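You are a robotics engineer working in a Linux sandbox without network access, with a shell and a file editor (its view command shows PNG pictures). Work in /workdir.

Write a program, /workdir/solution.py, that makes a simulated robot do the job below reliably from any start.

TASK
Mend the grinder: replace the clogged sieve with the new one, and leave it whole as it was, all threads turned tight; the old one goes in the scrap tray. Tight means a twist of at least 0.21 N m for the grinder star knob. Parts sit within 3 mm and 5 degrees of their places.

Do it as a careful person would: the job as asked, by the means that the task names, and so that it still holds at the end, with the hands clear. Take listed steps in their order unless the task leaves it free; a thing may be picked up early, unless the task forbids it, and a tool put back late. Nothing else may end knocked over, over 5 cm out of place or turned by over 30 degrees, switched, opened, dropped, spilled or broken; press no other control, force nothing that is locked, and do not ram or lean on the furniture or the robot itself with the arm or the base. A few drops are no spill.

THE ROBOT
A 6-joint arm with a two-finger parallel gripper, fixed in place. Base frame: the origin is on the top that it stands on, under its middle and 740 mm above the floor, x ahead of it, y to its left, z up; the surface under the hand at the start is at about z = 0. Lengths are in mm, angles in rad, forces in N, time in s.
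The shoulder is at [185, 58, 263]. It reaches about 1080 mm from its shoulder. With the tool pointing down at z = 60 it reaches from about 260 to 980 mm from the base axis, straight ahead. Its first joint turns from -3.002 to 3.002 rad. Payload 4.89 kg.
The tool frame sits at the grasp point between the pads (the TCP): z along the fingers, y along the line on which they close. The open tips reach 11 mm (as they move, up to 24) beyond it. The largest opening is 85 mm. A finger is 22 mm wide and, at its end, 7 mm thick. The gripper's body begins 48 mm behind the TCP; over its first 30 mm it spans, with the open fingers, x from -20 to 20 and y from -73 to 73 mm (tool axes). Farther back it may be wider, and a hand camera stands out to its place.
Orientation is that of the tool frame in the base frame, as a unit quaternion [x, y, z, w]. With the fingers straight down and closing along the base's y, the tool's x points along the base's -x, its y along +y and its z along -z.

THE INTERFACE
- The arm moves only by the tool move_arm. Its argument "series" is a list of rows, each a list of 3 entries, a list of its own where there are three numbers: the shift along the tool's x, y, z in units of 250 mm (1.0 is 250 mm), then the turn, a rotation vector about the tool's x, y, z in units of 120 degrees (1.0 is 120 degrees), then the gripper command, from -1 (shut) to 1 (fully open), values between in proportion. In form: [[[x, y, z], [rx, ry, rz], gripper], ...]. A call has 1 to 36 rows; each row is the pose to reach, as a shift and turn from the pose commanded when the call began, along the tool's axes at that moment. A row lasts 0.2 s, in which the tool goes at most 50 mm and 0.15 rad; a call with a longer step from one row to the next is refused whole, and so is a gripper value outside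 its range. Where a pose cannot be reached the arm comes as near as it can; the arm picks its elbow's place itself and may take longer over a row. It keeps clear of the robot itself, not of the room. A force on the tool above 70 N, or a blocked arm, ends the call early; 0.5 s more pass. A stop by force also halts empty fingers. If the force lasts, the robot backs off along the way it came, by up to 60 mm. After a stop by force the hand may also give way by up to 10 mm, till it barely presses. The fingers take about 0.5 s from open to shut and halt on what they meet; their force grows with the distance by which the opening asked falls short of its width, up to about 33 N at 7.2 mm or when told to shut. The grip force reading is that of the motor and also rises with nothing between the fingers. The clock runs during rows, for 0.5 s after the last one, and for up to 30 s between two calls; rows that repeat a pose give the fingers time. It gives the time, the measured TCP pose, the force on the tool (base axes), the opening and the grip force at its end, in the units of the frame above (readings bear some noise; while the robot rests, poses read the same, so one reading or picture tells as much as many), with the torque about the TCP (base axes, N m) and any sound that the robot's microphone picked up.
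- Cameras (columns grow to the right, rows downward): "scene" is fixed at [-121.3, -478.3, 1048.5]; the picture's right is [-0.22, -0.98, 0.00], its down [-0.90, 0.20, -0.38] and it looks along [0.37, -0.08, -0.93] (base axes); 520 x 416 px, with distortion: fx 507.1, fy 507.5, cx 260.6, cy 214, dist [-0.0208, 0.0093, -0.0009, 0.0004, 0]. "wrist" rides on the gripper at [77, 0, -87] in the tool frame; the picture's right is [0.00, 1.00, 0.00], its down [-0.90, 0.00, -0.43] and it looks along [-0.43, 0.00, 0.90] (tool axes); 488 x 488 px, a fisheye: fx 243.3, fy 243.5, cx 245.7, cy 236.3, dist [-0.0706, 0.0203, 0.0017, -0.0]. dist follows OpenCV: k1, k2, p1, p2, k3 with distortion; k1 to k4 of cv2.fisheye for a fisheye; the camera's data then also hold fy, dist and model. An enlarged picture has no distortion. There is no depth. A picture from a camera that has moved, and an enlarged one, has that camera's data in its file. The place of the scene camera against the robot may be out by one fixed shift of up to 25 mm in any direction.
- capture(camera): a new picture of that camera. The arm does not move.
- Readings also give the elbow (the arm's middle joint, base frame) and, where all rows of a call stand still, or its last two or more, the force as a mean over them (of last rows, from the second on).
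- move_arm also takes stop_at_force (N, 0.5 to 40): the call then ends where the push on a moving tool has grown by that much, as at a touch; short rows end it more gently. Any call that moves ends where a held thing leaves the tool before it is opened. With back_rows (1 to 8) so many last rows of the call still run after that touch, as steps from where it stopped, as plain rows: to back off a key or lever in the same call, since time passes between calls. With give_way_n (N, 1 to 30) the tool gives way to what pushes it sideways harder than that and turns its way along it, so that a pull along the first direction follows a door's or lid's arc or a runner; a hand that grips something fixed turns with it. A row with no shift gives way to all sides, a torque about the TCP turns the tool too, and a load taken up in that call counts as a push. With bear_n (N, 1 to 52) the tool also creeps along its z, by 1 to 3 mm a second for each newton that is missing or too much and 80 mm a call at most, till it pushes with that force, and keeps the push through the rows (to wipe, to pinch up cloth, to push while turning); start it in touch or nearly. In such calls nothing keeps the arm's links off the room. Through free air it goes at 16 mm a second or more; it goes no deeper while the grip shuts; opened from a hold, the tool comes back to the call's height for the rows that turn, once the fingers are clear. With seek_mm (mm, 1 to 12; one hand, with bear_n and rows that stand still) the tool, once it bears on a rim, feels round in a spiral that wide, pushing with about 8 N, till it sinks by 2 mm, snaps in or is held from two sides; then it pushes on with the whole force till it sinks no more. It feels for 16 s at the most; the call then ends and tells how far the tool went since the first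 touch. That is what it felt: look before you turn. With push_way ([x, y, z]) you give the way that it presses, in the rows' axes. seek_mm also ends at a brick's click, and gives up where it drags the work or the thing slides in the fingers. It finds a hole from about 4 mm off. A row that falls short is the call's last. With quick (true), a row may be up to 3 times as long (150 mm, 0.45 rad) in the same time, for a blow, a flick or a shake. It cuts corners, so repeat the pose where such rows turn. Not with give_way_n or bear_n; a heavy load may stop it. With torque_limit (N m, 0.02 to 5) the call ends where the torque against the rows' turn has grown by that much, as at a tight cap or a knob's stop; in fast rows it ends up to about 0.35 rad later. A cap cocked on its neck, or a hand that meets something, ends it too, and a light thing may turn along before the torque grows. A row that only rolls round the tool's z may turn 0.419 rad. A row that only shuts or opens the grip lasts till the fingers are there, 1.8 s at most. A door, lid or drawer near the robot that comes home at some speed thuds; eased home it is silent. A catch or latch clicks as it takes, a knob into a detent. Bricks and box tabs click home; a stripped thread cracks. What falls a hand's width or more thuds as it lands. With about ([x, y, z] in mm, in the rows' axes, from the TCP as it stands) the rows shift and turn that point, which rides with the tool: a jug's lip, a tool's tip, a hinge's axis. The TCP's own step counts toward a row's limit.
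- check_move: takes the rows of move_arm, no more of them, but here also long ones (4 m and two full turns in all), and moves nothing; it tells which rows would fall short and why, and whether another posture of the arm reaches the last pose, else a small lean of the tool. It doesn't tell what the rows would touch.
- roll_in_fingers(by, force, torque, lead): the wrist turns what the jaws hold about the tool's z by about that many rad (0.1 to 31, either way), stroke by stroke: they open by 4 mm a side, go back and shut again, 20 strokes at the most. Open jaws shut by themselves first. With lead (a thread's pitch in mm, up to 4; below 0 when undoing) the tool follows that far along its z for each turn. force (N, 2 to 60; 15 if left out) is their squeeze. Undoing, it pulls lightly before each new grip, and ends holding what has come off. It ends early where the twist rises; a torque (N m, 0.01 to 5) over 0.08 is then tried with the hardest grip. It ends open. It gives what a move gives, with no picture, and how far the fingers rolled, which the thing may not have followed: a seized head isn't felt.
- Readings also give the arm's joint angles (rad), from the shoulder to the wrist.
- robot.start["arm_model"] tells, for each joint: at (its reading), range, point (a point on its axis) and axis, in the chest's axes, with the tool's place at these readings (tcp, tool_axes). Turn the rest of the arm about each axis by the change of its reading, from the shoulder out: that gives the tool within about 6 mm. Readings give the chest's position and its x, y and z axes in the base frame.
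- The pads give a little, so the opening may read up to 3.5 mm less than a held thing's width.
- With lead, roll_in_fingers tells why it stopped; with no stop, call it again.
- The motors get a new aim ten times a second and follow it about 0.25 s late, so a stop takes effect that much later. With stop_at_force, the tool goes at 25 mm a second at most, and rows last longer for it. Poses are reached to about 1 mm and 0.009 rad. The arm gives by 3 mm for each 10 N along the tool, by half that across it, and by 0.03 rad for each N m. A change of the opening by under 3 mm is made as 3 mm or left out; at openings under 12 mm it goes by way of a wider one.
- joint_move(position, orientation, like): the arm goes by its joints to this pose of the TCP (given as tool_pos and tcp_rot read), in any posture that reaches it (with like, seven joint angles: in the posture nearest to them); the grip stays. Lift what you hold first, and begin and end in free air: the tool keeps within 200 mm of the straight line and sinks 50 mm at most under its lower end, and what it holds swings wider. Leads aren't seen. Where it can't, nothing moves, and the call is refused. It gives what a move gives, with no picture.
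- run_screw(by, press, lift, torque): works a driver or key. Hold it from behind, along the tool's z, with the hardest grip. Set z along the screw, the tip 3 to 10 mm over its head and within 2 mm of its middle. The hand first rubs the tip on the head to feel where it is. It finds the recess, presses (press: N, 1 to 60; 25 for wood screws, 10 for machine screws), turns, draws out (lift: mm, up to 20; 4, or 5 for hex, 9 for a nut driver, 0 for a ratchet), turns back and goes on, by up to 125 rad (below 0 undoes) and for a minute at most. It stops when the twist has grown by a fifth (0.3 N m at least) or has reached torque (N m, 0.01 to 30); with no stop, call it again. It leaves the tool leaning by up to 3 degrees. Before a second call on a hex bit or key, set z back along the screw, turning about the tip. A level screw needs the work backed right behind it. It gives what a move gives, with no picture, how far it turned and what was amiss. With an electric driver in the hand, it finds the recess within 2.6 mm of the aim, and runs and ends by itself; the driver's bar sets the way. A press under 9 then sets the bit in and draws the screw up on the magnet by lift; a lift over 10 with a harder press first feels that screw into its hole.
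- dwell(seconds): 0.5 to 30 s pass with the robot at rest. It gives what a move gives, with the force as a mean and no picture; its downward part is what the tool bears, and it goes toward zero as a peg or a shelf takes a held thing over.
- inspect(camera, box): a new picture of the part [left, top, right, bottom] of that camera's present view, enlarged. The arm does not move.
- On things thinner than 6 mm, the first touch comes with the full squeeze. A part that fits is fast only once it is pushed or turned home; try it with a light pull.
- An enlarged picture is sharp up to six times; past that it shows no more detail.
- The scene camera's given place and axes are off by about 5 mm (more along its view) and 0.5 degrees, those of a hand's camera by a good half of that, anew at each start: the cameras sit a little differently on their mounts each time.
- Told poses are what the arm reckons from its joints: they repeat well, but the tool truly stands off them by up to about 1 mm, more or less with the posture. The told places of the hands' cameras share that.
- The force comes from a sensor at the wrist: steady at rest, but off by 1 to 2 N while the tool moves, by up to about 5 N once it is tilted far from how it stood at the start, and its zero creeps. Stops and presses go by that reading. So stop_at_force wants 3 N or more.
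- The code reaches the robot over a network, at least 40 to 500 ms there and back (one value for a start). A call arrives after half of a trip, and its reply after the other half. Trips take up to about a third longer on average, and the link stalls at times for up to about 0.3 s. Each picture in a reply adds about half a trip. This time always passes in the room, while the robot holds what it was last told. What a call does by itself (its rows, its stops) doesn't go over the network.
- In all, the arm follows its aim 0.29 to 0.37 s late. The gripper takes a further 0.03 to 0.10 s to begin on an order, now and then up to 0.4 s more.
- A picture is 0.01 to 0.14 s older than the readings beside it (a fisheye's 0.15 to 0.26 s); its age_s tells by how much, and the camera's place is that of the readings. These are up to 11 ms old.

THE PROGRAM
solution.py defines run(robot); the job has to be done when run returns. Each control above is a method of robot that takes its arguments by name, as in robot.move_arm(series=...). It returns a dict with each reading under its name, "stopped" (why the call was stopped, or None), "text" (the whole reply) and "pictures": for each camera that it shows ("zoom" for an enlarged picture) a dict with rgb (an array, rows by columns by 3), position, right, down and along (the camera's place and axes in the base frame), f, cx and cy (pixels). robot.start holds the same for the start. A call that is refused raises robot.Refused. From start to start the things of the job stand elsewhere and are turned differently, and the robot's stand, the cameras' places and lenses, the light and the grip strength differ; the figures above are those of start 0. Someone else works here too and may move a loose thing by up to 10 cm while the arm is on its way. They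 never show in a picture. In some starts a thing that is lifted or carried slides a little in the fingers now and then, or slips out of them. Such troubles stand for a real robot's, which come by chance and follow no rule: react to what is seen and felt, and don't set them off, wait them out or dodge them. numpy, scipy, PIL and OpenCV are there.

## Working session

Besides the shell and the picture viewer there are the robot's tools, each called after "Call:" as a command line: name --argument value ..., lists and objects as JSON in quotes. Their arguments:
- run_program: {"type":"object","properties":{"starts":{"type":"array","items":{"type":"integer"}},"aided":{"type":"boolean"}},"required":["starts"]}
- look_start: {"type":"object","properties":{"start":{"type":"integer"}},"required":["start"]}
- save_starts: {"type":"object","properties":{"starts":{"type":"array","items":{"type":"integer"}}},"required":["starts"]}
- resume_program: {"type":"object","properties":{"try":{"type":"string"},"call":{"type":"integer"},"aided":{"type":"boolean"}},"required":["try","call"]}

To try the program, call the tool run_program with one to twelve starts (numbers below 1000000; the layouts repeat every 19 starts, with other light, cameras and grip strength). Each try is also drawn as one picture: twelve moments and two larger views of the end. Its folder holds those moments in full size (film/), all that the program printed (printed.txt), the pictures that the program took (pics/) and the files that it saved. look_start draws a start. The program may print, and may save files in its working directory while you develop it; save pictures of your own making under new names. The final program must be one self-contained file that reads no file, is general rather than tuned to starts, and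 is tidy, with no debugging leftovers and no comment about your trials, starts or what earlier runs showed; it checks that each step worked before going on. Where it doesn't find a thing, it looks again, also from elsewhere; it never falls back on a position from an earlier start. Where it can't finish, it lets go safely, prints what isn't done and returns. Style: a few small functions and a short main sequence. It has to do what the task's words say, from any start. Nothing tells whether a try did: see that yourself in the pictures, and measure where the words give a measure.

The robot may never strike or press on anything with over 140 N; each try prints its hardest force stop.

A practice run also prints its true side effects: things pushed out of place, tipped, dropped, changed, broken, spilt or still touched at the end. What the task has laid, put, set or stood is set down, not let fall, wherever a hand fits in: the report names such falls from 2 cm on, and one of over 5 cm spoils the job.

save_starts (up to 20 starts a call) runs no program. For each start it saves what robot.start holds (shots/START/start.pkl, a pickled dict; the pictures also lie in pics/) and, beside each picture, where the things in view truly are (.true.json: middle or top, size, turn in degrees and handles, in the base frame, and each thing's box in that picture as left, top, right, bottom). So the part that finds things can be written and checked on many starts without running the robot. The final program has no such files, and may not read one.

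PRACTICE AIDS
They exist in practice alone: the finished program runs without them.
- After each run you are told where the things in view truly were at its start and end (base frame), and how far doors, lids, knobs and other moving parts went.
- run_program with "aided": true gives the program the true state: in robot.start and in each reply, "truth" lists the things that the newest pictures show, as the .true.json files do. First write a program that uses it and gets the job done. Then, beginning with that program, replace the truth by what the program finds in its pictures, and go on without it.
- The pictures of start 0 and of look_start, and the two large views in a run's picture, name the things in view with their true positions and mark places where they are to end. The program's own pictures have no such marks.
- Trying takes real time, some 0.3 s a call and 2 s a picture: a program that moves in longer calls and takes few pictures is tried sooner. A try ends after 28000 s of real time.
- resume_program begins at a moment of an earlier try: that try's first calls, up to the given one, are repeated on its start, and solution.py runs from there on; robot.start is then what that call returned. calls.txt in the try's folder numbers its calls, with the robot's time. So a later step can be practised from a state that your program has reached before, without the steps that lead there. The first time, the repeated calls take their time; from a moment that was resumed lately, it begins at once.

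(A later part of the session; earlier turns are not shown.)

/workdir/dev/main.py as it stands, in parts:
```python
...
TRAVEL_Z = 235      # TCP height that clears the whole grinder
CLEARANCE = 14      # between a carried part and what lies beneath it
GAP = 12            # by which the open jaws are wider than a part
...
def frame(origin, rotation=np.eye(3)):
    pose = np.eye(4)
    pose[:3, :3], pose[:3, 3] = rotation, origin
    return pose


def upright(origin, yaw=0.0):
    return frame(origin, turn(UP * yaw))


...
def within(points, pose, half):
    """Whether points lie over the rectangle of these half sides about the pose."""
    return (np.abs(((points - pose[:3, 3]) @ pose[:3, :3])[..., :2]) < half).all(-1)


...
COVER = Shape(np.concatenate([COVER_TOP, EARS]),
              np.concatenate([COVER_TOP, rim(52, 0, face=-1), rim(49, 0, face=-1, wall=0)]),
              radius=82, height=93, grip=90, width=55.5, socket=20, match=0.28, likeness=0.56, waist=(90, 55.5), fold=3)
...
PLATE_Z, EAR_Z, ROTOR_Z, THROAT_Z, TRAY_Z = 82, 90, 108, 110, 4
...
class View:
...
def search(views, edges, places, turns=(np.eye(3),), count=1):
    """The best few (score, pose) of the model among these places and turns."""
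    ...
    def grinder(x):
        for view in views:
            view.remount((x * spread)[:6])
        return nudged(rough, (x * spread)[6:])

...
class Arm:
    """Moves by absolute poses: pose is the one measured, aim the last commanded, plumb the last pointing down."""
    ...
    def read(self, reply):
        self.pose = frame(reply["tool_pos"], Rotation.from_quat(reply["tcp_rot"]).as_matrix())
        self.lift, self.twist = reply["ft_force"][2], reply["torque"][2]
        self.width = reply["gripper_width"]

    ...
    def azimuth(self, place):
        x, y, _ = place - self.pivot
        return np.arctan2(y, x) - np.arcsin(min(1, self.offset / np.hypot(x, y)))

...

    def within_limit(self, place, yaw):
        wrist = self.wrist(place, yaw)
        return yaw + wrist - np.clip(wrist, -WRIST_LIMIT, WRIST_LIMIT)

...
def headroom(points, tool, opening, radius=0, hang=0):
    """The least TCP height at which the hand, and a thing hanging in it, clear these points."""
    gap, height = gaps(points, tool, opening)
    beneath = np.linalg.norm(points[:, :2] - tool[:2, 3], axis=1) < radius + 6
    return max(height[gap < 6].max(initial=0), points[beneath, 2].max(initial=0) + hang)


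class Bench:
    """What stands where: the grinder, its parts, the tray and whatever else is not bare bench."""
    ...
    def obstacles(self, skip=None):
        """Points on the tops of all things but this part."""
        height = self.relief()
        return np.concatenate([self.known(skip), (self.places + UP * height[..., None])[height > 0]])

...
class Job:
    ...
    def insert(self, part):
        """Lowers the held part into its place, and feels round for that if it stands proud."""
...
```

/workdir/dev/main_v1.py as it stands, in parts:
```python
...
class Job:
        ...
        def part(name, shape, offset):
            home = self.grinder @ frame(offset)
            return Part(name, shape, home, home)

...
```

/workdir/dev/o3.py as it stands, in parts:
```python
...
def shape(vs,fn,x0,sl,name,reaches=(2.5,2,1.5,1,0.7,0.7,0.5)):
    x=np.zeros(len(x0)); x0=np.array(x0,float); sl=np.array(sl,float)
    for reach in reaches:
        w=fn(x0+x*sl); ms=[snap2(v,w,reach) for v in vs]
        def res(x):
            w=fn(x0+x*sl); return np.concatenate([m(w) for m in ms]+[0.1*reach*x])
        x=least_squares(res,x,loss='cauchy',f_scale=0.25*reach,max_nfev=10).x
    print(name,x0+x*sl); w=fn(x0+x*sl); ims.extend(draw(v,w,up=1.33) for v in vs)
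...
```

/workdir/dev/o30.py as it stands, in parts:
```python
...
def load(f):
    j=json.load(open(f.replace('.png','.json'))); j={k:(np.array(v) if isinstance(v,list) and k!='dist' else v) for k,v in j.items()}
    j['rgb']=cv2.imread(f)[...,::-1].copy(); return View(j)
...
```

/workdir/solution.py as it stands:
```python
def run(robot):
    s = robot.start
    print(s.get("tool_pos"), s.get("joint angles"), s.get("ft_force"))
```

Call:
resume_program --try "064_start222" --call 489

```text
start 222: the program ran to its end; ended at 1052 s after 0 calls; force stops 0; side effects: gm sieve is still touched; picture: runs/066_start222/film.png
truly, at the start (base frame, mm): new sieve middle [438.0, -609.0, 17.0], turned -25.0 degrees; feed throat middle [203.0, -560.0, 124.0], turned -90.0 degrees; grinder cover middle [218.0, -560.0, 128.0], turned -90.0 degrees; grinder star knob middle [273.0, -560.0, 101.0], turned -90.0 degrees; grinder star knob middle [168.0, -499.0, 101.0], turned -90.0 degrees; grinder star knob middle [168.0, -621.0, 101.0], turned -90.0 degrees; scrap tray top [198.0, -820.0, 4.0], turned -90.0 degrees; leaflet middle [341.0, -244.0, 133.0], turned -102.0 degrees
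truly, at the end (base frame, mm): new sieve middle [203.0, -560.0, 139.0], turned -25.0 degrees; feed throat middle [363.0, -660.0, 14.0], turned -90.0 degrees; grinder cover middle [46.0, -791.0, 46.0], turned -90.0 degrees; grinder star knob middle [63.0, -619.0, 11.0], turned 73.0 degrees; grinder star knob middle [123.0, -701.0, 11.0], turned 68.0 degrees; clogged sieve middle [198.0, -820.0, 21.0], turned -90.0 degrees; scrap tray top [198.0, -820.0, 4.0], turned -90.0 degrees; scrap tray middle [198.0, -820.0, 14.0], turned -90.0 degrees; leaflet middle [323.0, -228.0, 133.0], turned -106.0 degrees
[201.8, -558.6, 157.5] [-1.557, 0.396, 0.0, 1.885, 2.279, 1.573, -0.511] [0.2, -0.3, -1.4]
```

```bash
cd /workdir; cp dev/main_v8.py solution.py; python3 - <<'EOF'
import cv2,numpy as np
a=[cv2.imread(f'/workdir/runs/{r}_start222/film.png') for r in ('065','066')]
cv2.imwrite('/workdir/dev/a.png',np.vstack([x[-400:] for x in a]))
EOF
```

```text
(no output)
```

View /workdir/dev/a.png

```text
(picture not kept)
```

```bash
cd /workdir; cmp solution.py dev/main_v8.py && echo "solution = v8"; diff dev/main.py dev/main_v8.py; ls shots | head -3; ls shots | wc -l; python3 - <<'EOF'
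import pickle,glob,json
d=sorted(glob.glob('/workdir/shots/*/start.pkl'))[0]
s=pickle.load(open(d,'rb'))
print(d, s['chest position'], s['joint angles'])
print(json.dumps(s['arm_model']))
for f in glob.glob('/workdir/shots/*/pics/*.true.json'):
    T=json.load(open(f)); T=T if isinstance(T,list) else T.get('things',T)
    L=[t for t in T if isinstance(t,dict) and t.get('name')=='leaflet']
    if L: print(f,L[0]); break
EOF
```

```text
solution = v8
728,730c728,729
<         """Whether the part could have its middle here: on top of its home, over a knob or where no other part is."""
<         others = cKDTree([other.middle for other in self.parts
<                           if other is not part and (other.shape is not KNOB or part.shape is KNOB)])
---
>         """Whether the part could have its middle here: on top of its home, or where no other part is."""
>         others = cKDTree([other.middle for other in self.parts if other is not part])
0
1
10
79
/workdir/shots/0/start.pkl [0.3, -0.1, 263.2] [-1.138, -0.169, 0.0, 2.044, 1.874, 1.571, -1.14]
{"at": [-1.13865, -0.16895, 0.0, 2.04326, 1.87448, 1.57097, -1.13935], "range": [[-2.96706, 2.96706], [-1.65806, 1.95477], [0.0, 0.0], [0.03491, 2.86234], [-1.15192, 4.76475], [-2.96706, 2.96706], [-3.05433, 3.05433]], "point": [[60.0, 0.0, 0.0], [185.3, 57.8, 0.0], [185.3, 57.8, 0.0], [36.4, 67.8, 419.0], [193.1, -271.9, 301.8], [308.4, -218.7, 301.8], [350.3, -309.6, 201.9]], "axis": [[0.0, 0.0, 1.0], [0.9081, 0.4187, 0.0], [0.0, 0.0, 0.0], [0.9081, 0.4187, 0.0], [-0.9081, -0.4187, 0.0], [-0.4187, 0.9081, -0.0003], [-0.0001, -0.0004, -1.0]], "slides": [false, false, false, false, false, false, false], "tcp": [350.3, -309.6, 59.8], "tool_axes": [[-1.0, -0.0006, 0.0001], [-0.0006, 1.0, -0.0004], [-0.0001, -0.0004, -1.0]]}
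/workdir/shots/3/pics/000_wrist.true.json {'name': 'leaflet', 'centre': [464.0, -193.0, 133.0], 'size': [420.0, 193.0, 265.0], 'yaw': -81.0, 'tilt': 0, 'foot_top_z': [0.0, 265.0], 'box': [157, 143, 460, 348]}
```

```bash
cd /workdir; python3 - <<'EOF'
import cv2,numpy as np
a=cv2.imread('runs/051_start201/film.png')[600:1000,70:570]
b=cv2.imread('runs/057_start215/film.png')[600:1000,70:570]
cv2.imwrite('dev/a.png',np.hstack([a,b]))
EOF
grep -n "def hand" -A26 dev/main.py; grep -n "headroom\|room(" dev/main.py
```

```text
616:def hand(opening):
617-    """Boxes round fingers, links, knuckles and camera: middle x, half x, half y, depth below the TCP."""
618-    return np.array([[0, 11, opening / 2 + 10, 24], [0, 20, opening / 2 + 32, -10],
619-                     [0, 20, 73, -45], [30, 78, 45, -68]])
620-
621-
622-def gaps(points, tool, opening):
623-    """For each box of the hand and each point: the level gap, and the TCP height that clears it."""
624-    x, y, z = ((points - tool[:3, 3] * [1, 1, 0]) @ turn(UP * heading(tool))).T
625-    middle, half_x, half_y, depth = hand(opening).T[..., None]
626-    return np.maximum(np.abs(x - middle) - half_x, np.abs(y) - half_y), z + depth
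627-
628-
629-def room(points, tool, opening):
630-    """How far the hand stands from the nearest of these points, up to 20 mm."""
631-    gap, height = gaps(points, tool, opening)
632-    return gap[height > tool[2, 3]].min(initial=20)
633-
634-
635-def headroom(points, tool, opening, radius=0, hang=0):
636-    """The least TCP height at which the hand, and a thing hanging in it, clear these points."""
637-    gap, height = gaps(points, tool, opening)
638-    beneath = np.linalg.norm(points[:, :2] - tool[:2, 3], axis=1) < radius + 6
639-    return max(height[gap < 6].max(initial=0), points[beneath, 2].max(initial=0) + hang)
640-
641-
642-class Bench:
629:def room(points, tool, opening):
635:def headroom(points, tool, opening, radius=0, hang=0):
813:        clear = [headroom(obstacles, pose, arm.opening) + 15 for pose in way]
816:        if room(obstacles, goal, arm.opening) < -25 or not arm.reaches(at_least(arm.aim, z), at_least(goal, z), goal):
919:        return max(yaws, key=lambda yaw: room(near, downward(place, yaw), part.shape.width + GAP)
932:                if room(obstacles, tool, part.shape.width + GAP) > 12 and self.arm.reaches(
998:        need = np.array([headroom(obstacles, pose, part.shape.width, part.shape.radius, max(hang, self.hold[2, 3]))
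1047:    def has_swing_room(self, place, yaw, obstacles):
1064:                if self.has_swing_room(places[0], yaw, obstacles):
1080:            if self.has_swing_room(waist, heading(tool), obstacles):
1084:        tool = max(tools, key=lambda tool: min(room(obstacles, tool, width + GAP), 4)
```

```bash
cd /workdir; cat > dev/o31.py <<'EOF'
import glob,json,re,sys,numpy as np
LEAF={}
for f in glob.glob('/workdir/shots/*/pics/*.true.json'):
    T=json.load(open(f)); T=T if isinstance(T,list) else T.get('things',T)
    for t in T:
        if isinstance(t,dict) and t.get('name')=='leaflet': LEAF[int(f.split('/')[3])%19]=t
def sheet(t):
    a=np.radians(t['yaw']); x=np.array([np.cos(a),np.sin(a),0]); y=np.array([-np.sin(a),np.cos(a),0]); c=np.array([*t['centre'][:2],0])
    return np.array([c+x*i+y*(-96.5+134*s)+[0,0,265*s] for i in np.linspace(-210,210,85) for s in np.linspace(0.6,1,15)])
def margin(P,p):
    x,y=p[0]-60,p[1]; az=np.arctan2(y,x)-np.arcsin(134/np.hypot(x,y))
    u=np.array([np.cos(az),np.sin(az),0]); v=np.array([-np.sin(az),np.cos(az),0]); w=np.array(p)+[0,0,242]
    A=np.array([w-100*u+v*s for s in np.linspace(-140,10,16)]+[w-u*s for s in np.linspace(0,100,6)])
    return np.linalg.norm(P[:,None]-A,axis=2).min()-50
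if __name__=='__main__':
    print('layouts with leaflet',len(LEAF))
    R={}
    for f in sorted(glob.glob('/workdir/runs/04[1256]_start*/log.txt')):
        k=int(f.split('start')[1].split('/')[0])%19
        if k not in LEAF: continue
        P=sheet(LEAF[k])
        for m in re.finditer(r'> carry +([a-z ]+?)( \d)?@<([-\d.]+) ([-\d.]+) ([-\d.]+) .*?> <([-\d.]+) ([-\d.]+) ([-\d.]+) ',open(f).read()):
            if m.group(1)=='cover': continue
            a=np.array([float(m.group(i)) for i in (3,4,5)])+[0,0,30]; b=np.array([float(m.group(i)) for i in (6,7,8)])
            lo,hi=(a,b) if a[2]<b[2] else (b,a)
            if lo[2]>60: continue
            d=np.linalg.norm((hi-lo)[:2]); way=[np.r_[(lo+(hi-lo)*s/d)[:2],lo[2]+14] for s in np.arange(0,max(d-125,1),10)]
            r=R.setdefault(k,[(999,),(999,)])
            r[0]=min(r[0],(round(margin(P,lo)),m.group(1),lo[:2].round().tolist()))
            r[1]=min(r[1],(round(min(margin(P,p) for p in way)),m.group(1)))
    for k in sorted(R): print(k,'at spot',R[k][0],'on way',R[k][1])
    print('222 is layout',222%19)
EOF
python3 dev/o31.py
```

```text
layouts with leaflet 16
0 at spot (59, 'new sieve', [399.0, -652.0]) on way (64, 'new sieve')
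1 at spot (96, 'star knob', [751.0, -152.0]) on way (102, 'star knob')
2 at spot (33, 'star knob', [670.0, 334.0]) on way (40, 'star knob')
3 at spot (114, 'feed throat', [350.0, -388.0]) on way (120, 'feed throat')
4 at spot (96, 'star knob', [432.0, -670.0]) on way (102, 'star knob')
5 at spot (155, 'star knob', [325.0, -470.0]) on way (161, 'star knob')
6 at spot (66, 'star knob', [680.0, -222.0]) on way (73, 'star knob')
7 at spot (51, 'new sieve', [386.0, -623.0]) on way (57, 'new sieve')
8 at spot (92, 'star knob', [443.0, -671.0]) on way (98, 'star knob')
9 at spot (35, 'star knob', [749.0, -153.0]) on way (39, 'star knob')
11 at spot (72, 'star knob', [412.0, -571.0]) on way (78, 'star knob')
12 at spot (42, 'feed throat', [612.0, -114.0]) on way (49, 'feed throat')
13 at spot (30, 'new sieve', [438.0, -610.0]) on way (-11, 'new sieve')
14 at spot (91, 'star knob', [680.0, -153.0]) on way (97, 'star knob')
16 at spot (50, 'new sieve', [398.0, -605.0]) on way (56, 'new sieve')
18 at spot (58, 'star knob', [750.0, -152.0]) on way (64, 'star knob')
222 is layout 13
```

```bash
cd /workdir; python3 - <<'EOF'
p='dev/main.py'
s=open(p).read()
def e(a,b):
    global s
    assert s.count(a)==1,a
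    s=s.replace(a,b)
e('''CLEARANCE = 14 ''','''WRIST_Z = 90        # TCP height at which the wrist clears everything on the bench
CLEARANCE = 14 ''')
e('''    def within_limit(self, place, yaw):
''','''    def overhangs(self, points, place):
        """Whether the wrist, which lies inward of the tool, is over any of these points that tops the grinder."""
        plan = upright(place, self.azimuth(place)) @ frame([-80, -70, 0])
        return (points[within(points, plan, (80, 130)), 2] > PLATE_Z + COVER.height + 5).any()

    def within_limit(self, place, yaw):
''')
e('''        need = np.array([headroom(obstacles, pose, part.shape.width, part.shape.radius, max(hang, self.hold[2, 3]))
                         for pose in way]) + CLEARANCE
''','''        need = np.array([max(headroom(obstacles, pose, part.shape.width, part.shape.radius, max(hang, self.hold[2, 3])),
                             WRIST_Z * arm.overhangs(obstacles, pose[:3, 3])) for pose in way]) + CLEARANCE
''')
open(p,'w').write(s)
EOF
awk 'length>120' dev/main.py; cat > dev/o32.py <<'EOF'
import sys,glob,re,pickle,numpy as np
sys.path.insert(0,'/workdir/dev')
from main import *
import o31
seen={}
for f in sorted(glob.glob('/workdir/runs/04[56]_start*/log.txt')):
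    run=f[:-7]; k=int(f.split('start')[1].split('/')[0])%19
    txt=open(f).read(); out=[]
    S=[(m.start(),int(m.group(1)),m.group(2)) for m in re.finditer(r'STATE (\d+) step \d+ (.*)',txt)]
    for i,(pos,n,name) in enumerate(S[:-1]):
        if not name.startswith('take_off') and name!='fit new sieve': continue
        if 'cover' in name: continue
        d=pickle.load(open(run+'state%d.pkl'%n,'rb')); b=Bench(); vars(b).update(d['b'])
        for p,x in zip(b.parts,d['parts']): p.home,p.pose,p.yaw=x
        a=Arm.__new__(Arm); vars(a).update(d['a']); part=[p for p in b.parts if name.endswith(p.name)][0]; ob=b.obstacles(part)
        if name=='fit new sieve':
            if k==13: out.append(('way',[int(a.overhangs(ob,q)) for q in np.linspace(part.pose[:3,3],b.axis,16)]))
            continue
        m=re.search(r'> set_down .*?> <([-\d.]+) ([-\d.]+)',txt[pos:S[i+1][0]])
        if not m: continue
        q=np.array([float(m.group(1)),float(m.group(2)),30])
        mg=round(o31.margin(o31.sheet(o31.LEAF[k]),q)) if k in o31.LEAF else None
        if a.overhangs(ob,q): out.append((name[9:],q[:2].round().tolist(),mg))
    print(k,run[-4:-1],out)
EOF
python3 dev/o32.py | sort -n
```

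```text
0 171 []
1 172 [('star knob 2', [751.0, -153.0], 97)]
2 173 [('star knob 2', [670.0, 332.0], 35)]
3 174 []
4 175 [('star knob 2', [432.0, -669.0], 96)]
5 176 []
6 177 [('star knob 2', [681.0, -223.0], 66)]
7 159 []
7 178 []
8 160 [('star knob 2', [433.0, -671.0], 100)]
8 179 [('star knob 2', [442.0, -671.0], 92)]
9 161 [('star knob 2', [751.0, -153.0], 36)]
9 180 [('star knob 2', [750.0, -153.0], 35)]
10 162 [('star knob 2', [424.0, -590.0], None)]
10 181 [('star knob 2', [423.0, -591.0], None)]
11 163 [('feed throat', [353.0, -560.0], 112)]
11 182 [('feed throat', [352.0, -561.0], 113)]
12 164 [('feed throat', [610.0, -113.0], 43)]
12 183 [('feed throat', [610.0, -113.0], 42)]
14 166 [('star knob 2', [679.0, -152.0], 91)]
15 167 []
16 168 [('star knob 1', [203.0, -390.0], 131)]
17 169 []
18 170 [('star knob 2', [750.0, -153.0], 60)]
```

```bash
cd /workdir; diff dev/main.py solution.py; ls; ls dev | head -100; cat dev/b.sh
```

```text
20d19
< WRIST_Z = 90        # TCP height at which the wrist clears everything on the bench
491,495d489
<     def overhangs(self, points, place):
<         """Whether the wrist, which lies inward of the tool, is over any of these points that tops the grinder."""
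<         plan = upright(place, self.azimuth(place)) @ frame([-80, -70, 0])
<         return (points[within(points, plan, (80, 130)), 2] > PLATE_Z + COVER.height + 5).any()
< 
734,736c728,729
<         """Whether the part could have its middle here: on top of its home, over a knob or where no other part is."""
<         others = cKDTree([other.middle for other in self.parts
<                           if other is not part and (other.shape is not KNOB or part.shape is KNOB)])
---
>         """Whether the part could have its middle here: on top of its home, or where no other part is."""
>         others = cKDTree([other.middle for other in self.parts if other is not part])
1004,1005c997,998
<         need = np.array([max(headroom(obstacles, pose, part.shape.width, part.shape.radius, max(hang, self.hold[2, 3])),
<                              WRIST_Z * arm.overhangs(obstacles, pose[:3, 3])) for pose in way]) + CLEARANCE
---
>         need = np.array([headroom(obstacles, pose, part.shape.width, part.shape.radius, max(hang, self.hold[2, 3]))
>                          for pose in way]) + CLEARANCE
__pycache__
dev
pics
runs
shots
solution.py
start0
M2.npy
a.png
b.png
b.sh
c.png
cases.pkl
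e1.py
ed.py
f.sh
hold.pkl
hook.py
inj.py
inj2.py
lib0.py
lib1.py
m1.py
main.py
main_v1.py
main_v2.py
main_v3a.py
main_v3b.py
main_v4.py
main_v5.py
main_v6.py
main_v7.py
main_v8.py
models.py
mont.py
o1.py
o10.py
o11.py
o12.py
o13.py
o14.py
o15.py
o16.py
o17.py
o18.py
o19.py
o2.py
o20.py
o21.py
o22.py
o23.py
o24.py
o25.py
o26.py
o27.py
o28.py
o29.py
o3.py
o30.py
o31.py
o32.py
o4.py
o5.py
o6.py
o7.py
o8.py
o9.py
sc_a.png
sc_b.png
t1.py
t2.py
t3.py
t4.py
t5.py
t6.py
t7.py
t8.py
u.py
unused.py
vis.py
vm.py
wr_a.png
wr_b.png
x1.py
x2.py
x3.py
x4.py
x_nodwell.py
x_r186.py
x_r201.py
x_r215.py
#!/bin/sh
cd /workdir/dev; cat main.py hook.py $1 > ../solution.py; python3 -m py_compile ../solution.py
```

```bash
cd /workdir; sed -n 1,460p dev/main.py
```

```text
"""Mends the grain grinder: swaps its clogged sieve for the new one and closes it again.

Lengths are in mm and angles in rad. A pose is a 4x4 matrix in the base frame;
a part's origin is the middle of its underside.
"""
from contextlib import suppress
from dataclasses import dataclass

import cv2
import numpy as np
from scipy.ndimage import map_coordinates
from scipy.optimize import least_squares
from scipy.spatial import cKDTree
from scipy.spatial.transform import Rotation

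UP = np.array([0.0, 0.0, 1.0])
TRIES = 6
SURVEY_Z = 330      # TCP height that clears everything on the bench
TRAVEL_Z = 235      # TCP height that clears the whole grinder
WRIST_Z = 90        # TCP height at which the wrist clears everything on the bench
CLEARANCE = 14      # between a carried part and what lies beneath it
GAP = 12            # by which the open jaws are wider than a part
CERTAIN = 0.12      # by which a match that leaves no doubt exceeds the least that will do
WRIST_LIMIT = 3.0
STROKE = 0.4        # half the swing that the cover leaves the fingers round a knob
TIGHT = 0.32        # N m, well above the 0.21 asked for
FIRM = 0.42         # N m, beyond which a knob is turned no further


class Mishap(Exception):
    """A step did not work, but may be tried again."""


class Failure(Exception):
    """The job cannot be finished."""


# ---------------------------------------------------------------- geometry

def wrap(angle):
    return (angle + np.pi) % (2 * np.pi) - np.pi


def unit(angle):
    return np.stack([np.cos(angle), np.sin(angle), np.zeros_like(angle)], -1)


def turn(rotvec):
    return Rotation.from_rotvec(rotvec).as_matrix()


def frame(origin, rotation=np.eye(3)):
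    pose = np.eye(4)
    pose[:3, :3], pose[:3, 3] = rotation, origin
    return pose


def upright(origin, yaw=0.0):
    return frame(origin, turn(UP * yaw))


def downward(origin, yaw):
    """The tool pointing down, with its camera on the side of yaw."""
    return frame(origin, turn(UP * yaw) @ np.diag([1, -1, -1]))


def tilted(tool, angle, beyond=0.0):
    """The tool leant back from its camera's side, about a point that far beyond the TCP."""
    return tool @ frame([0, 0, beyond], turn([0, angle, 0])) @ frame([0, 0, -beyond])


def raised(pose, height):
    return frame(UP * height) @ pose


def at_height(pose, z):
    return raised(pose, z - pose[2, 3])


def at_least(pose, z):
    return at_height(pose, max(z, pose[2, 3]))


def nudged(pose, step):
    """The pose shifted by step[:3] and turned by step[3:] about its origin, in base axes."""
    return frame(pose[:3, 3] + step[:3], turn(step[3:]) @ pose[:3, :3])


def leaning(toward, angle):
    """The turn that leans the vertical by this angle toward this direction."""
    return turn(angle * unit(toward + np.pi / 2))


def bearing(vector):
    return np.arctan2(vector[1], vector[0])


def heading(pose):
    return bearing(pose[:3, 0])


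def lean(pose):
    return np.arccos(np.clip(pose[2, 2], -1, 1))


def apart(a, b):
    """The level distance between two poses."""
    return np.linalg.norm(a[:2, 3] - b[:2, 3])


def within(points, pose, half):
    """Whether points lie over the rectangle of these half sides about the pose."""
    return (np.abs(((points - pose[:3, 3]) @ pose[:3, :3])[..., :2]) < half).all(-1)


def grid(middle, half, step):
    t = np.arange(-half, half + step / 2, step)
    x, y = np.meshgrid(t, t)
    return np.dstack([x, y, 0 * x]) + middle


# ---------------------------------------------------------------- the parts

def rim(radius, z, face=1, wall=1, at=(0, 0), lobes=0.0, n=60):
    """A round edge between a level face (1 up, -1 down) and a wall (1 outer, -1 inner, 0 hidden).

    Each point holds its place, the edge's direction and the normals of face and wall."""
    a = np.arange(n) * 2 * np.pi / n
    r = (radius + lobes * np.cos(5 * a))[:, None]
    along = r * unit(a + np.pi / 2) - 5 * lobes * np.sin(5 * a)[:, None] * unit(a)
    along /= np.linalg.norm(along, axis=1, keepdims=True)
    return np.stack([r * unit(a) + [*at, z], along, np.tile(UP * face, (n, 1)),
                     wall * np.cross(along, UP)], 1)


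def rectangle(half_x, half_y, z):
    """The four upper edges of a box, in the form that rim gives."""
    return np.array([[(out + t * np.cross(UP, out)) * [half_x, half_y, 0] + UP * z,
                      np.cross(UP, out), UP, out]
                     for out in unit(np.arange(4) * np.pi / 2) for t in np.linspace(-0.97, 0.97, 22)])


def placed(edges, pose):
    edges = edges @ pose[:3, :3].T
    edges[:, 0] += pose[:3, 3]
    return edges


@dataclass(eq=False)
class Shape:
    edges: np.ndarray   # those that show when it stands
    body: np.ndarray    # those by which it is known any way up
    radius: float
    height: float
    grip: float     # TCP height above the underside
    width: float    # opening of the jaws that hold it
    socket: float   # how far it sinks into or onto its place
    match: float    # the least agreement with a close picture that shows it standing
    likeness: float     # the same for pictures from all sides that show it toppled
    waist: tuple    # height and width at which it is taken when it lies toppled
    fold: int = 0   # its symmetry; 0 for a round part

    def stands(self, pose):
        return lean(pose) < min(0.1, 3 / self.radius)

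    def turns(self, pose, count):
        """Evenly spread turns about its axis, within its symmetry."""
        angles = (np.arange(count) - count // 2) / count * 2 * np.pi / self.fold if self.fold else [0]
        return [pose[:3, :3] @ turn(UP * a) for a in angles]


@dataclass(eq=False)
class Part:
    name: str
    shape: Shape
    home: np.ndarray            # where it is put into the grinder
    pose: np.ndarray = None     # where it was last seen
    yaw: float = 0.0            # how the hand best stands to it
    before: list = None         # the survey from before it was picked up, till it stands again

    def point(self, height):
        """The point of its axis at this height above its underside."""
        return self.pose[:3] @ [0, 0, height, 1]

    @property
    def middle(self):
        return self.point(self.shape.height / 2)


STUD_ANGLES = np.radians([210.0, 90.0, 330.0])
STUDS = 70 * unit(STUD_ANGLES)
KNOB_TOP = np.concatenate([rim(14.2, 21, lobes=1.16), rim(2.9, 21, wall=0, lobes=0.2, n=15)])
COVER_TOP = np.concatenate([rim(28, 93), rim(25.4, 93, wall=0), rim(52, 44)])
EARS = np.concatenate([rim(r, 8, wall=wall, at=stud[:2], n=24)
                       for stud in STUDS for r, wall in ((12, 1), (3.3, -1))])
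KNOB_HEAD = np.concatenate([KNOB_TOP, rim(14.2, 8, face=-1, lobes=1.16)])
THROAT_TOP = np.concatenate([rim(29, 10), rim(29, 6, face=-1), rim(6.9, 28, wall=0, n=40)])
SIEVE_TOP = np.concatenate([rim(28.4, 34), rim(26.1, 34, wall=0)])
KNOB = Shape(KNOB_HEAD, np.concatenate([KNOB_HEAD, rim(8, 0, face=-1, n=30)]),
             radius=16, height=21, grip=29.5, width=30, socket=6, match=0.58, likeness=0.58, waist=(14.5, 30), fold=5)
COVER = Shape(np.concatenate([COVER_TOP, EARS]),
              np.concatenate([COVER_TOP, rim(52, 0, face=-1), rim(49, 0, face=-1, wall=0)]),
              radius=82, height=93, grip=90, width=55.5, socket=20, match=0.28, likeness=0.56, waist=(90, 55.5), fold=3)
THROAT = Shape(THROAT_TOP, np.concatenate([THROAT_TOP, rim(10.7, 28, n=30), rim(25, 0, face=-1),
                                           rim(6.9, 0, face=-1, wall=0, n=40)]),
               radius=29, height=28, grip=36.5, width=21.5, socket=6, match=0.75, likeness=0.6, waist=(8, 58))
SIEVE = Shape(np.concatenate([SIEVE_TOP, rim(28.4, 0, face=-1, n=20), rim(26.1, 0, face=-1, wall=-1, n=20)]),
              np.concatenate([SIEVE_TOP, placed(SIEVE_TOP, downward(UP * 34, 0))]),
              radius=29, height=34, grip=35, width=57.5, socket=26, match=0.55, likeness=0.62, waist=(17, 57))
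PLATE_Z, EAR_Z, ROTOR_Z, THROAT_Z, TRAY_Z = 82, 90, 108, 110, 4
THREAD = 6          # how far a knob screws down
STROKE_Z = 124      # TCP height at which the fingers hold a knob all along its thread
BOX_HALF, BOX_Z = (95, 90), 70
BERTH = (40, 205, 0)    # where the cover waits if it can: behind the grinder, away from the bench's edge
LEDGES = (BOX_Z, PLATE_Z, EAR_Z + THREAD / 2, THROAT_Z)     # where a fallen part may rest on the grinder
BASE = np.concatenate([rectangle(*BOX_HALF, BOX_Z), rectangle(117, 12, 8), rim(31, ROTOR_Z), rim(15, ROTOR_Z),
                       *[rim(r, PLATE_Z) for r in (50, 67, 84)],
                       *[rim(3, 102, at=stud[:2], n=6) for stud in STUDS]])
TRAY = np.concatenate([rectangle(60, 50, 28), rectangle(25, 15, TRAY_Z)])
ROUND_GRINDER = np.concatenate([rim(84.2, PLATE_Z, n=90), placed(COVER_TOP, frame(UP * PLATE_Z))])
GRINDER = np.concatenate([ROUND_GRINDER] + [placed(KNOB_TOP, upright(stud + UP * EAR_Z, np.pi / 10))
                                            for stud in STUDS])


# ---------------------------------------------------------------- seeing

def sample(image, at):
    return cv2.remap(image, at.astype(np.float32), None, cv2.INTER_LINEAR)


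class View:
    """A picture with its camera; mount is the camera's error, in its own axes."""

    def __init__(self, picture, mount=np.zeros(6)):
        self.camera = picture
        self.tone = cv2.GaussianBlur(np.log(picture["rgb"].astype(np.float32) + 15), (0, 0), 1.2)
        gx, gy = self.slope = [cv2.Sobel(self.tone, -1, *d, scale=1 / 8) for d in ((1, 0), (0, 1))]
        xx, yy, xy = (gx * gx).mean(2), (gy * gy).mean(2), (gx * gy).mean(2)
        self.steepness = np.sqrt(xx + yy)
        self.grain = np.dstack([xx - yy, 2 * xy]) / (xx + yy + 0.012 ** 2)[..., None]
        self.remount(mount)

    def remount(self, mount):
        axes = np.array([self.camera[k] for k in ("right", "down", "along")])
        self.eye = self.camera["position"] + mount[:3] @ axes
        self.axes = turn(mount[3:]) @ axes

    def shrunk(self, scale):
        c = self.camera
        small = View({**c, "rgb": cv2.resize(c["rgb"], None, fx=scale, fy=scale, interpolation=cv2.INTER_AREA),
                      "f": c["f"] * scale, "fy": c.get("fy", c["f"]) * scale,
                      "cx": (c["cx"] + 0.5) * scale - 0.5, "cy": (c["cy"] + 0.5) * scale - 0.5})
        small.eye, small.axes = self.eye, self.axes
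        return small

    def pixel(self, points):
        c = self.camera
        x, y, z = np.moveaxis((points - self.eye) @ self.axes.T, -1, 0)
        off = np.hypot(x, y) + 1e-9
        if c.get("model") == "fisheye":
            angle = np.arctan2(off, z)
            spread = angle * np.polyval([*c["dist"][::-1], 1], angle ** 2)
        else:
            spread = off / np.maximum(z, 1e-3)
            spread *= np.polyval([*c.get("dist", [0, 0])[1::-1], 1], np.minimum(spread, 1) ** 2)
        return np.stack([c["f"] * spread * x / off + c["cx"],
                         c.get("fy", c["f"]) * spread * y / off + c["cy"]], -1)

    def shows(self, points):
        at = self.pixel(points)
        return ((at > 0) & (at < self.tone.shape[1::-1])).all(-1)

    def facing(self, edges, points):
        """Whether the face or the wall at each edge point looks toward the camera."""
        sight = self.eye - points
        return ((sight * edges[:, 2]).sum(-1) > 0) | ((sight * edges[:, 3]).sum(-1) > 0)

    def trace(self, edges, points):
        """Where edge points lie in the picture, and the edge's normals there."""
        at = self.pixel(points)
        way = self.pixel(points + edges[:, 1] / 2) - at
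        return at, way[..., ::-1] * [1, -1] / (np.linalg.norm(way, axis=-1, keepdims=True) + 1e-9)


def agreement(view, edges, shifts=np.zeros((1, 3))):
    """How well the picture's edges run along the model's (-1 to 1), for each shift of the model."""
    scores = []
    for chunk in np.array_split(shifts, 1 + len(shifts) // 2000):
        points = edges[:, 0] + chunk[:, None]
        at, normal = view.trace(edges, points)
        grain, (nx, ny) = sample(view.grain, at), np.moveaxis(normal, -1, 0)
        along = grain[..., 0] * (nx * nx - ny * ny) + grain[..., 1] * 2 * nx * ny
        scores.append(np.average(along, 1, view.facing(edges, points) + 1e-9))
    return np.concatenate(scores)


def best(matches, count=None):
    return sorted(matches, key=lambda match: -match[0])[:count]


def peaks(scores, places, spacing, count):
    """The indices of the best few places that lie this far apart."""
    for _ in range(count):
        top = scores.argmax()
        yield top
        scores = np.where(np.linalg.norm(places - places[top], axis=1) < spacing, -1, scores)


def search(views, edges, places, turns=(np.eye(3),), count=1):
    """The best few (score, pose) of the model among these places and turns."""
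    places = places.reshape(-1, 3)
    shown = np.any([view.shows(places) for view in views], 0)
    places = places[shown] if shown.any() else places[:1]
    scores = np.array([np.mean([agreement(view, placed(edges, frame(0, t)), places) for view in views], 0)
                       for t in turns])
    return [(scores[:, i].max(), frame(places[i], turns[scores[:, i].argmax()]))
            for i in peaks(scores.max(0), places[:, :2], 15, count)]


def snap(view, edges, pose, reach):
    """Pairs the model's edge points with picture edges within reach; gives their misfit(pose)."""
    world = placed(edges, pose)
    seen = view.facing(world, world[:, 0])
    edges, world = edges[seen], world[seen]
    at, normal = view.trace(world, world[:, 0])
    scale = view.camera["f"] / np.linalg.norm(world[:, 0] - view.eye, axis=1)
    steps = np.linspace(-1, 1, 41)
    line = at[:, None] + np.outer(np.maximum(reach * scale, 2), steps)[..., None] * normal[:, None]
    across = sum(sample(g, line) * normal[:, None, k, None] for k, g in enumerate(view.slope))
    strength = np.sqrt((across ** 2).mean(2))
    inner = strength[:, 1:-1]
    crests = inner * (inner > strength[:, :-2]) * (inner >= strength[:, 2:])
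    pick = np.arange(len(at)), np.argmax(np.sqrt(crests) * np.exp(-steps[1:-1] ** 2), 1)
    found = line[:, 1:-1][pick]
    weight = crests[pick] ** 2 / (crests[pick] ** 2 + 0.012 ** 2) / scale
    return lambda pose: weight * ((view.pixel(placed(edges, pose)[:, 0]) - found) * normal).sum(1)


def solve(misfit, start, reach):
    """Robust least squares on unknowns that are scaled by their prior spread."""
    return least_squares(lambda x: np.concatenate([*misfit(x), 0.2 * reach * x]), start,
                         loss="cauchy", f_scale=0.25 * reach, max_nfev=15).x


def refine(views, edges, pose, slack, coarseness=1.0):
    """The (score, pose) that fits best nearby; slack is the spread of 3 shifts and 3 turns."""
    step = np.zeros(6)
    for reach in coarseness * np.array([2.0, 1.4, 1.0, 0.7, 0.6]):
        pairs = [snap(view, edges, nudged(pose, step * slack), reach) for view in views]
        step = solve(lambda x: [misfit(nudged(pose, x * slack)) for misfit in pairs], step, reach)
    pose = nudged(pose, step * slack)
    return np.mean([agreement(view, placed(edges, pose)) for view in views]), pose


def spot_ears(view, pose):
    """The cover's pose turned to where its ears show, if that is clearly not where the pose has them."""
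    angles = np.radians(np.arange(-15, 16))
    scores = [agreement(view, placed(EARS, pose @ upright(0, a)))[0] - 0.06 * (abs(a) > 0.03) for a in angles]
    return pose @ upright(0, angles[np.argmax(scores)])


def spot_lying(views, shape, middle, footings, admits):
    """The (score, pose) of a part that rests any way up near this place, on footings and in a pose admitted."""
    step, centred = 1.2 + shape.radius / 14, frame(-UP * shape.height / 2)
    edges = placed(shape.body, centred)
    coarse = [view.shrunk(2 / step * np.linalg.norm(middle - view.eye) / view.camera["f"]) for view in views]
    places = footings(grid([*middle[:2], 0], 11 * step, step))
    tilts = [leaning(2.4 * i, np.arccos(1 - i / 125)) for i in range(251)]

    def sift(matches):
        return [(score * admits(pose @ centred), pose) for score, pose in matches]

    scores, poses = map(np.array, zip(*sift(match for tilt in tilts for match in search(
        coarse, edges[::4], places - UP * (edges[:, 0] @ tilt[2]).min(), [tilt], 2))))
    varied = peaks(scores, np.hstack([poses[:, :3, 2], poses[:, :3, 3] / shape.radius]), 0.4, 36)
    slack = np.array([3, 3, 3, 0.15, 0.15, 0.15])
    fits = [refine(coarse, edges, poses[i], slack, step) for i in varied]
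    for count, fine in ((36, step / 2), (10, step / 4), (3, 1), (2, 1)):
        cube = np.array([grid(UP * z * fine, 2 * fine, fine) for z in range(-2, 3)])
        fits = [search(views, edges[::2], cube + pose[:3, 3], shape.turns(pose, 12 if shape is KNOB else 1))[0]
                for _, pose in best(fits, count)]
        fits = sift(refine(views, edges, pose, slack, max(fine, 1)) for _, pose in fits)
        score, pose = best(fits)[0]
        fits.append((score, pose @ downward(UP * (2 * shape.waist[0] - shape.height), 0)))
    return score, pose @ centred


def spot_changes(before, after, places, size, count):
    """The few places that look most changed between two sets of views from the same poses."""
    change = 0
    for old, new in zip(before, after):
        differs = np.abs(new.tone - old.tone).max(2) - 1.5 * np.minimum(old.steepness, new.steepness)
        differs = cv2.GaussianBlur(np.clip(differs - 0.05, 0, 0.2), (0, 0), size / 3)
        change += np.sqrt(map_coordinates(differs, new.pixel(places).T[::-1], order=1))
    return [places[i] for i in peaks(change, places[:, :2], 2 * size, count) if change[i] > 0.2]


def spot_grinder(view, places):
    """Likely poses of the whole grinder in one picture, the best first."""
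    outline = np.concatenate([GRINDER[::3], rectangle(*BOX_HALF, BOX_Z - 5)])
    turns = [turn(UP * a) for a in np.radians(np.arange(0, 360, 5))]
    found = [match for _, pose in search([view], ROUND_GRINDER[::3], places, count=10)
             for match in search([view], outline, grid(pose[:3, 3], 6, 2), turns)]
    return best(found)


def calibrate(views, rough):
    """Fits the grinder's pose and the hand camera's mount error to views from all round."""
    spread = np.array([3, 3, 5, 0.006, 0.006, 0.006, 10, 10, 0, 0, 0, 0.05])

    def grinder(x):
        for view in views:
            view.remount((x * spread)[:6])
        return nudged(rough, (x * spread)[6:])

    def misfit(x):
        pose = grinder(x)
        return [pair(pose) for pair in pairs]

    near = np.array([grid(rough[:3, 3] + UP * z, 14, 1.4) for z in range(-16, 17, 4)])
    poses = [search([view], GRINDER[::3], near, [rough[:3, :3]])[0][1] for view in views]
    x = np.zeros(len(spread))
    for reach in (4.0, 3.0, 2.0, 1.4, 1.0, 0.7, 0.6):
        pairs = [snap(view, GRINDER, pose, reach) for view, pose in zip(views, poses)]
        x = solve(misfit, x, reach)
        poses = [grinder(x)] * len(views)
    score = np.mean([agreement(view, placed(GRINDER, poses[0])) for view in views])
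    return score, poses[0], (x * spread)[:6]


def spot_tray(view, middle):
    """The pose of the red tray, its x along the long side, if the picture shows all of it."""
    places = grid([*middle[:2], 26], 500, 2)
    tone = sample(view.tone, view.pixel(places))
    red = np.uint8(tone[..., 0] - tone[..., 1:].max(2) > 0.55)
    for outline in cv2.findContours(red, cv2.RETR_EXTERNAL, cv2.CHAIN_APPROX_SIMPLE)[0]:
        corners = np.float32(places[outline[:, 0, 1], outline[:, 0, 0], :2])
        centre, size, degrees = cv2.minAreaRect(corners)
        if 108 < max(size) < 150 and 88 < min(size) < 130:
            return upright([*centre, 0], np.radians(degrees + 90 * (size[1] > size[0])))
    return None


def bare_bench(view, places, middle):
    """Which of these points of the bench the picture shows plain and of the hue that lies round the middle."""
    at = view.pixel(places)
    tone = cv2.blur(sample(view.tone, at), (3, 3))
    light = tone.mean(2)
    hue = tone - light[..., None]
    around = (np.abs(np.linalg.norm(places - middle, axis=2) - 200) < 50) & view.shows(places)
    shade = np.maximum(np.median(light[around]) - light, 0)
    plain = (sample(view.steepness, at) < 0.025) & (shade < 0.7)
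    plain &= np.linalg.norm(hue - np.median(hue[around & plain], 0), axis=2) < 0.027 + 0.07 * shade
    _, patch, stats, _ = cv2.connectedComponentsWithStats(np.uint8(plain), connectivity=4)
    return plain & (stats[patch, cv2.CC_STAT_AREA] > 600)


# ---------------------------------------------------------------- the arm

class Arm:
```

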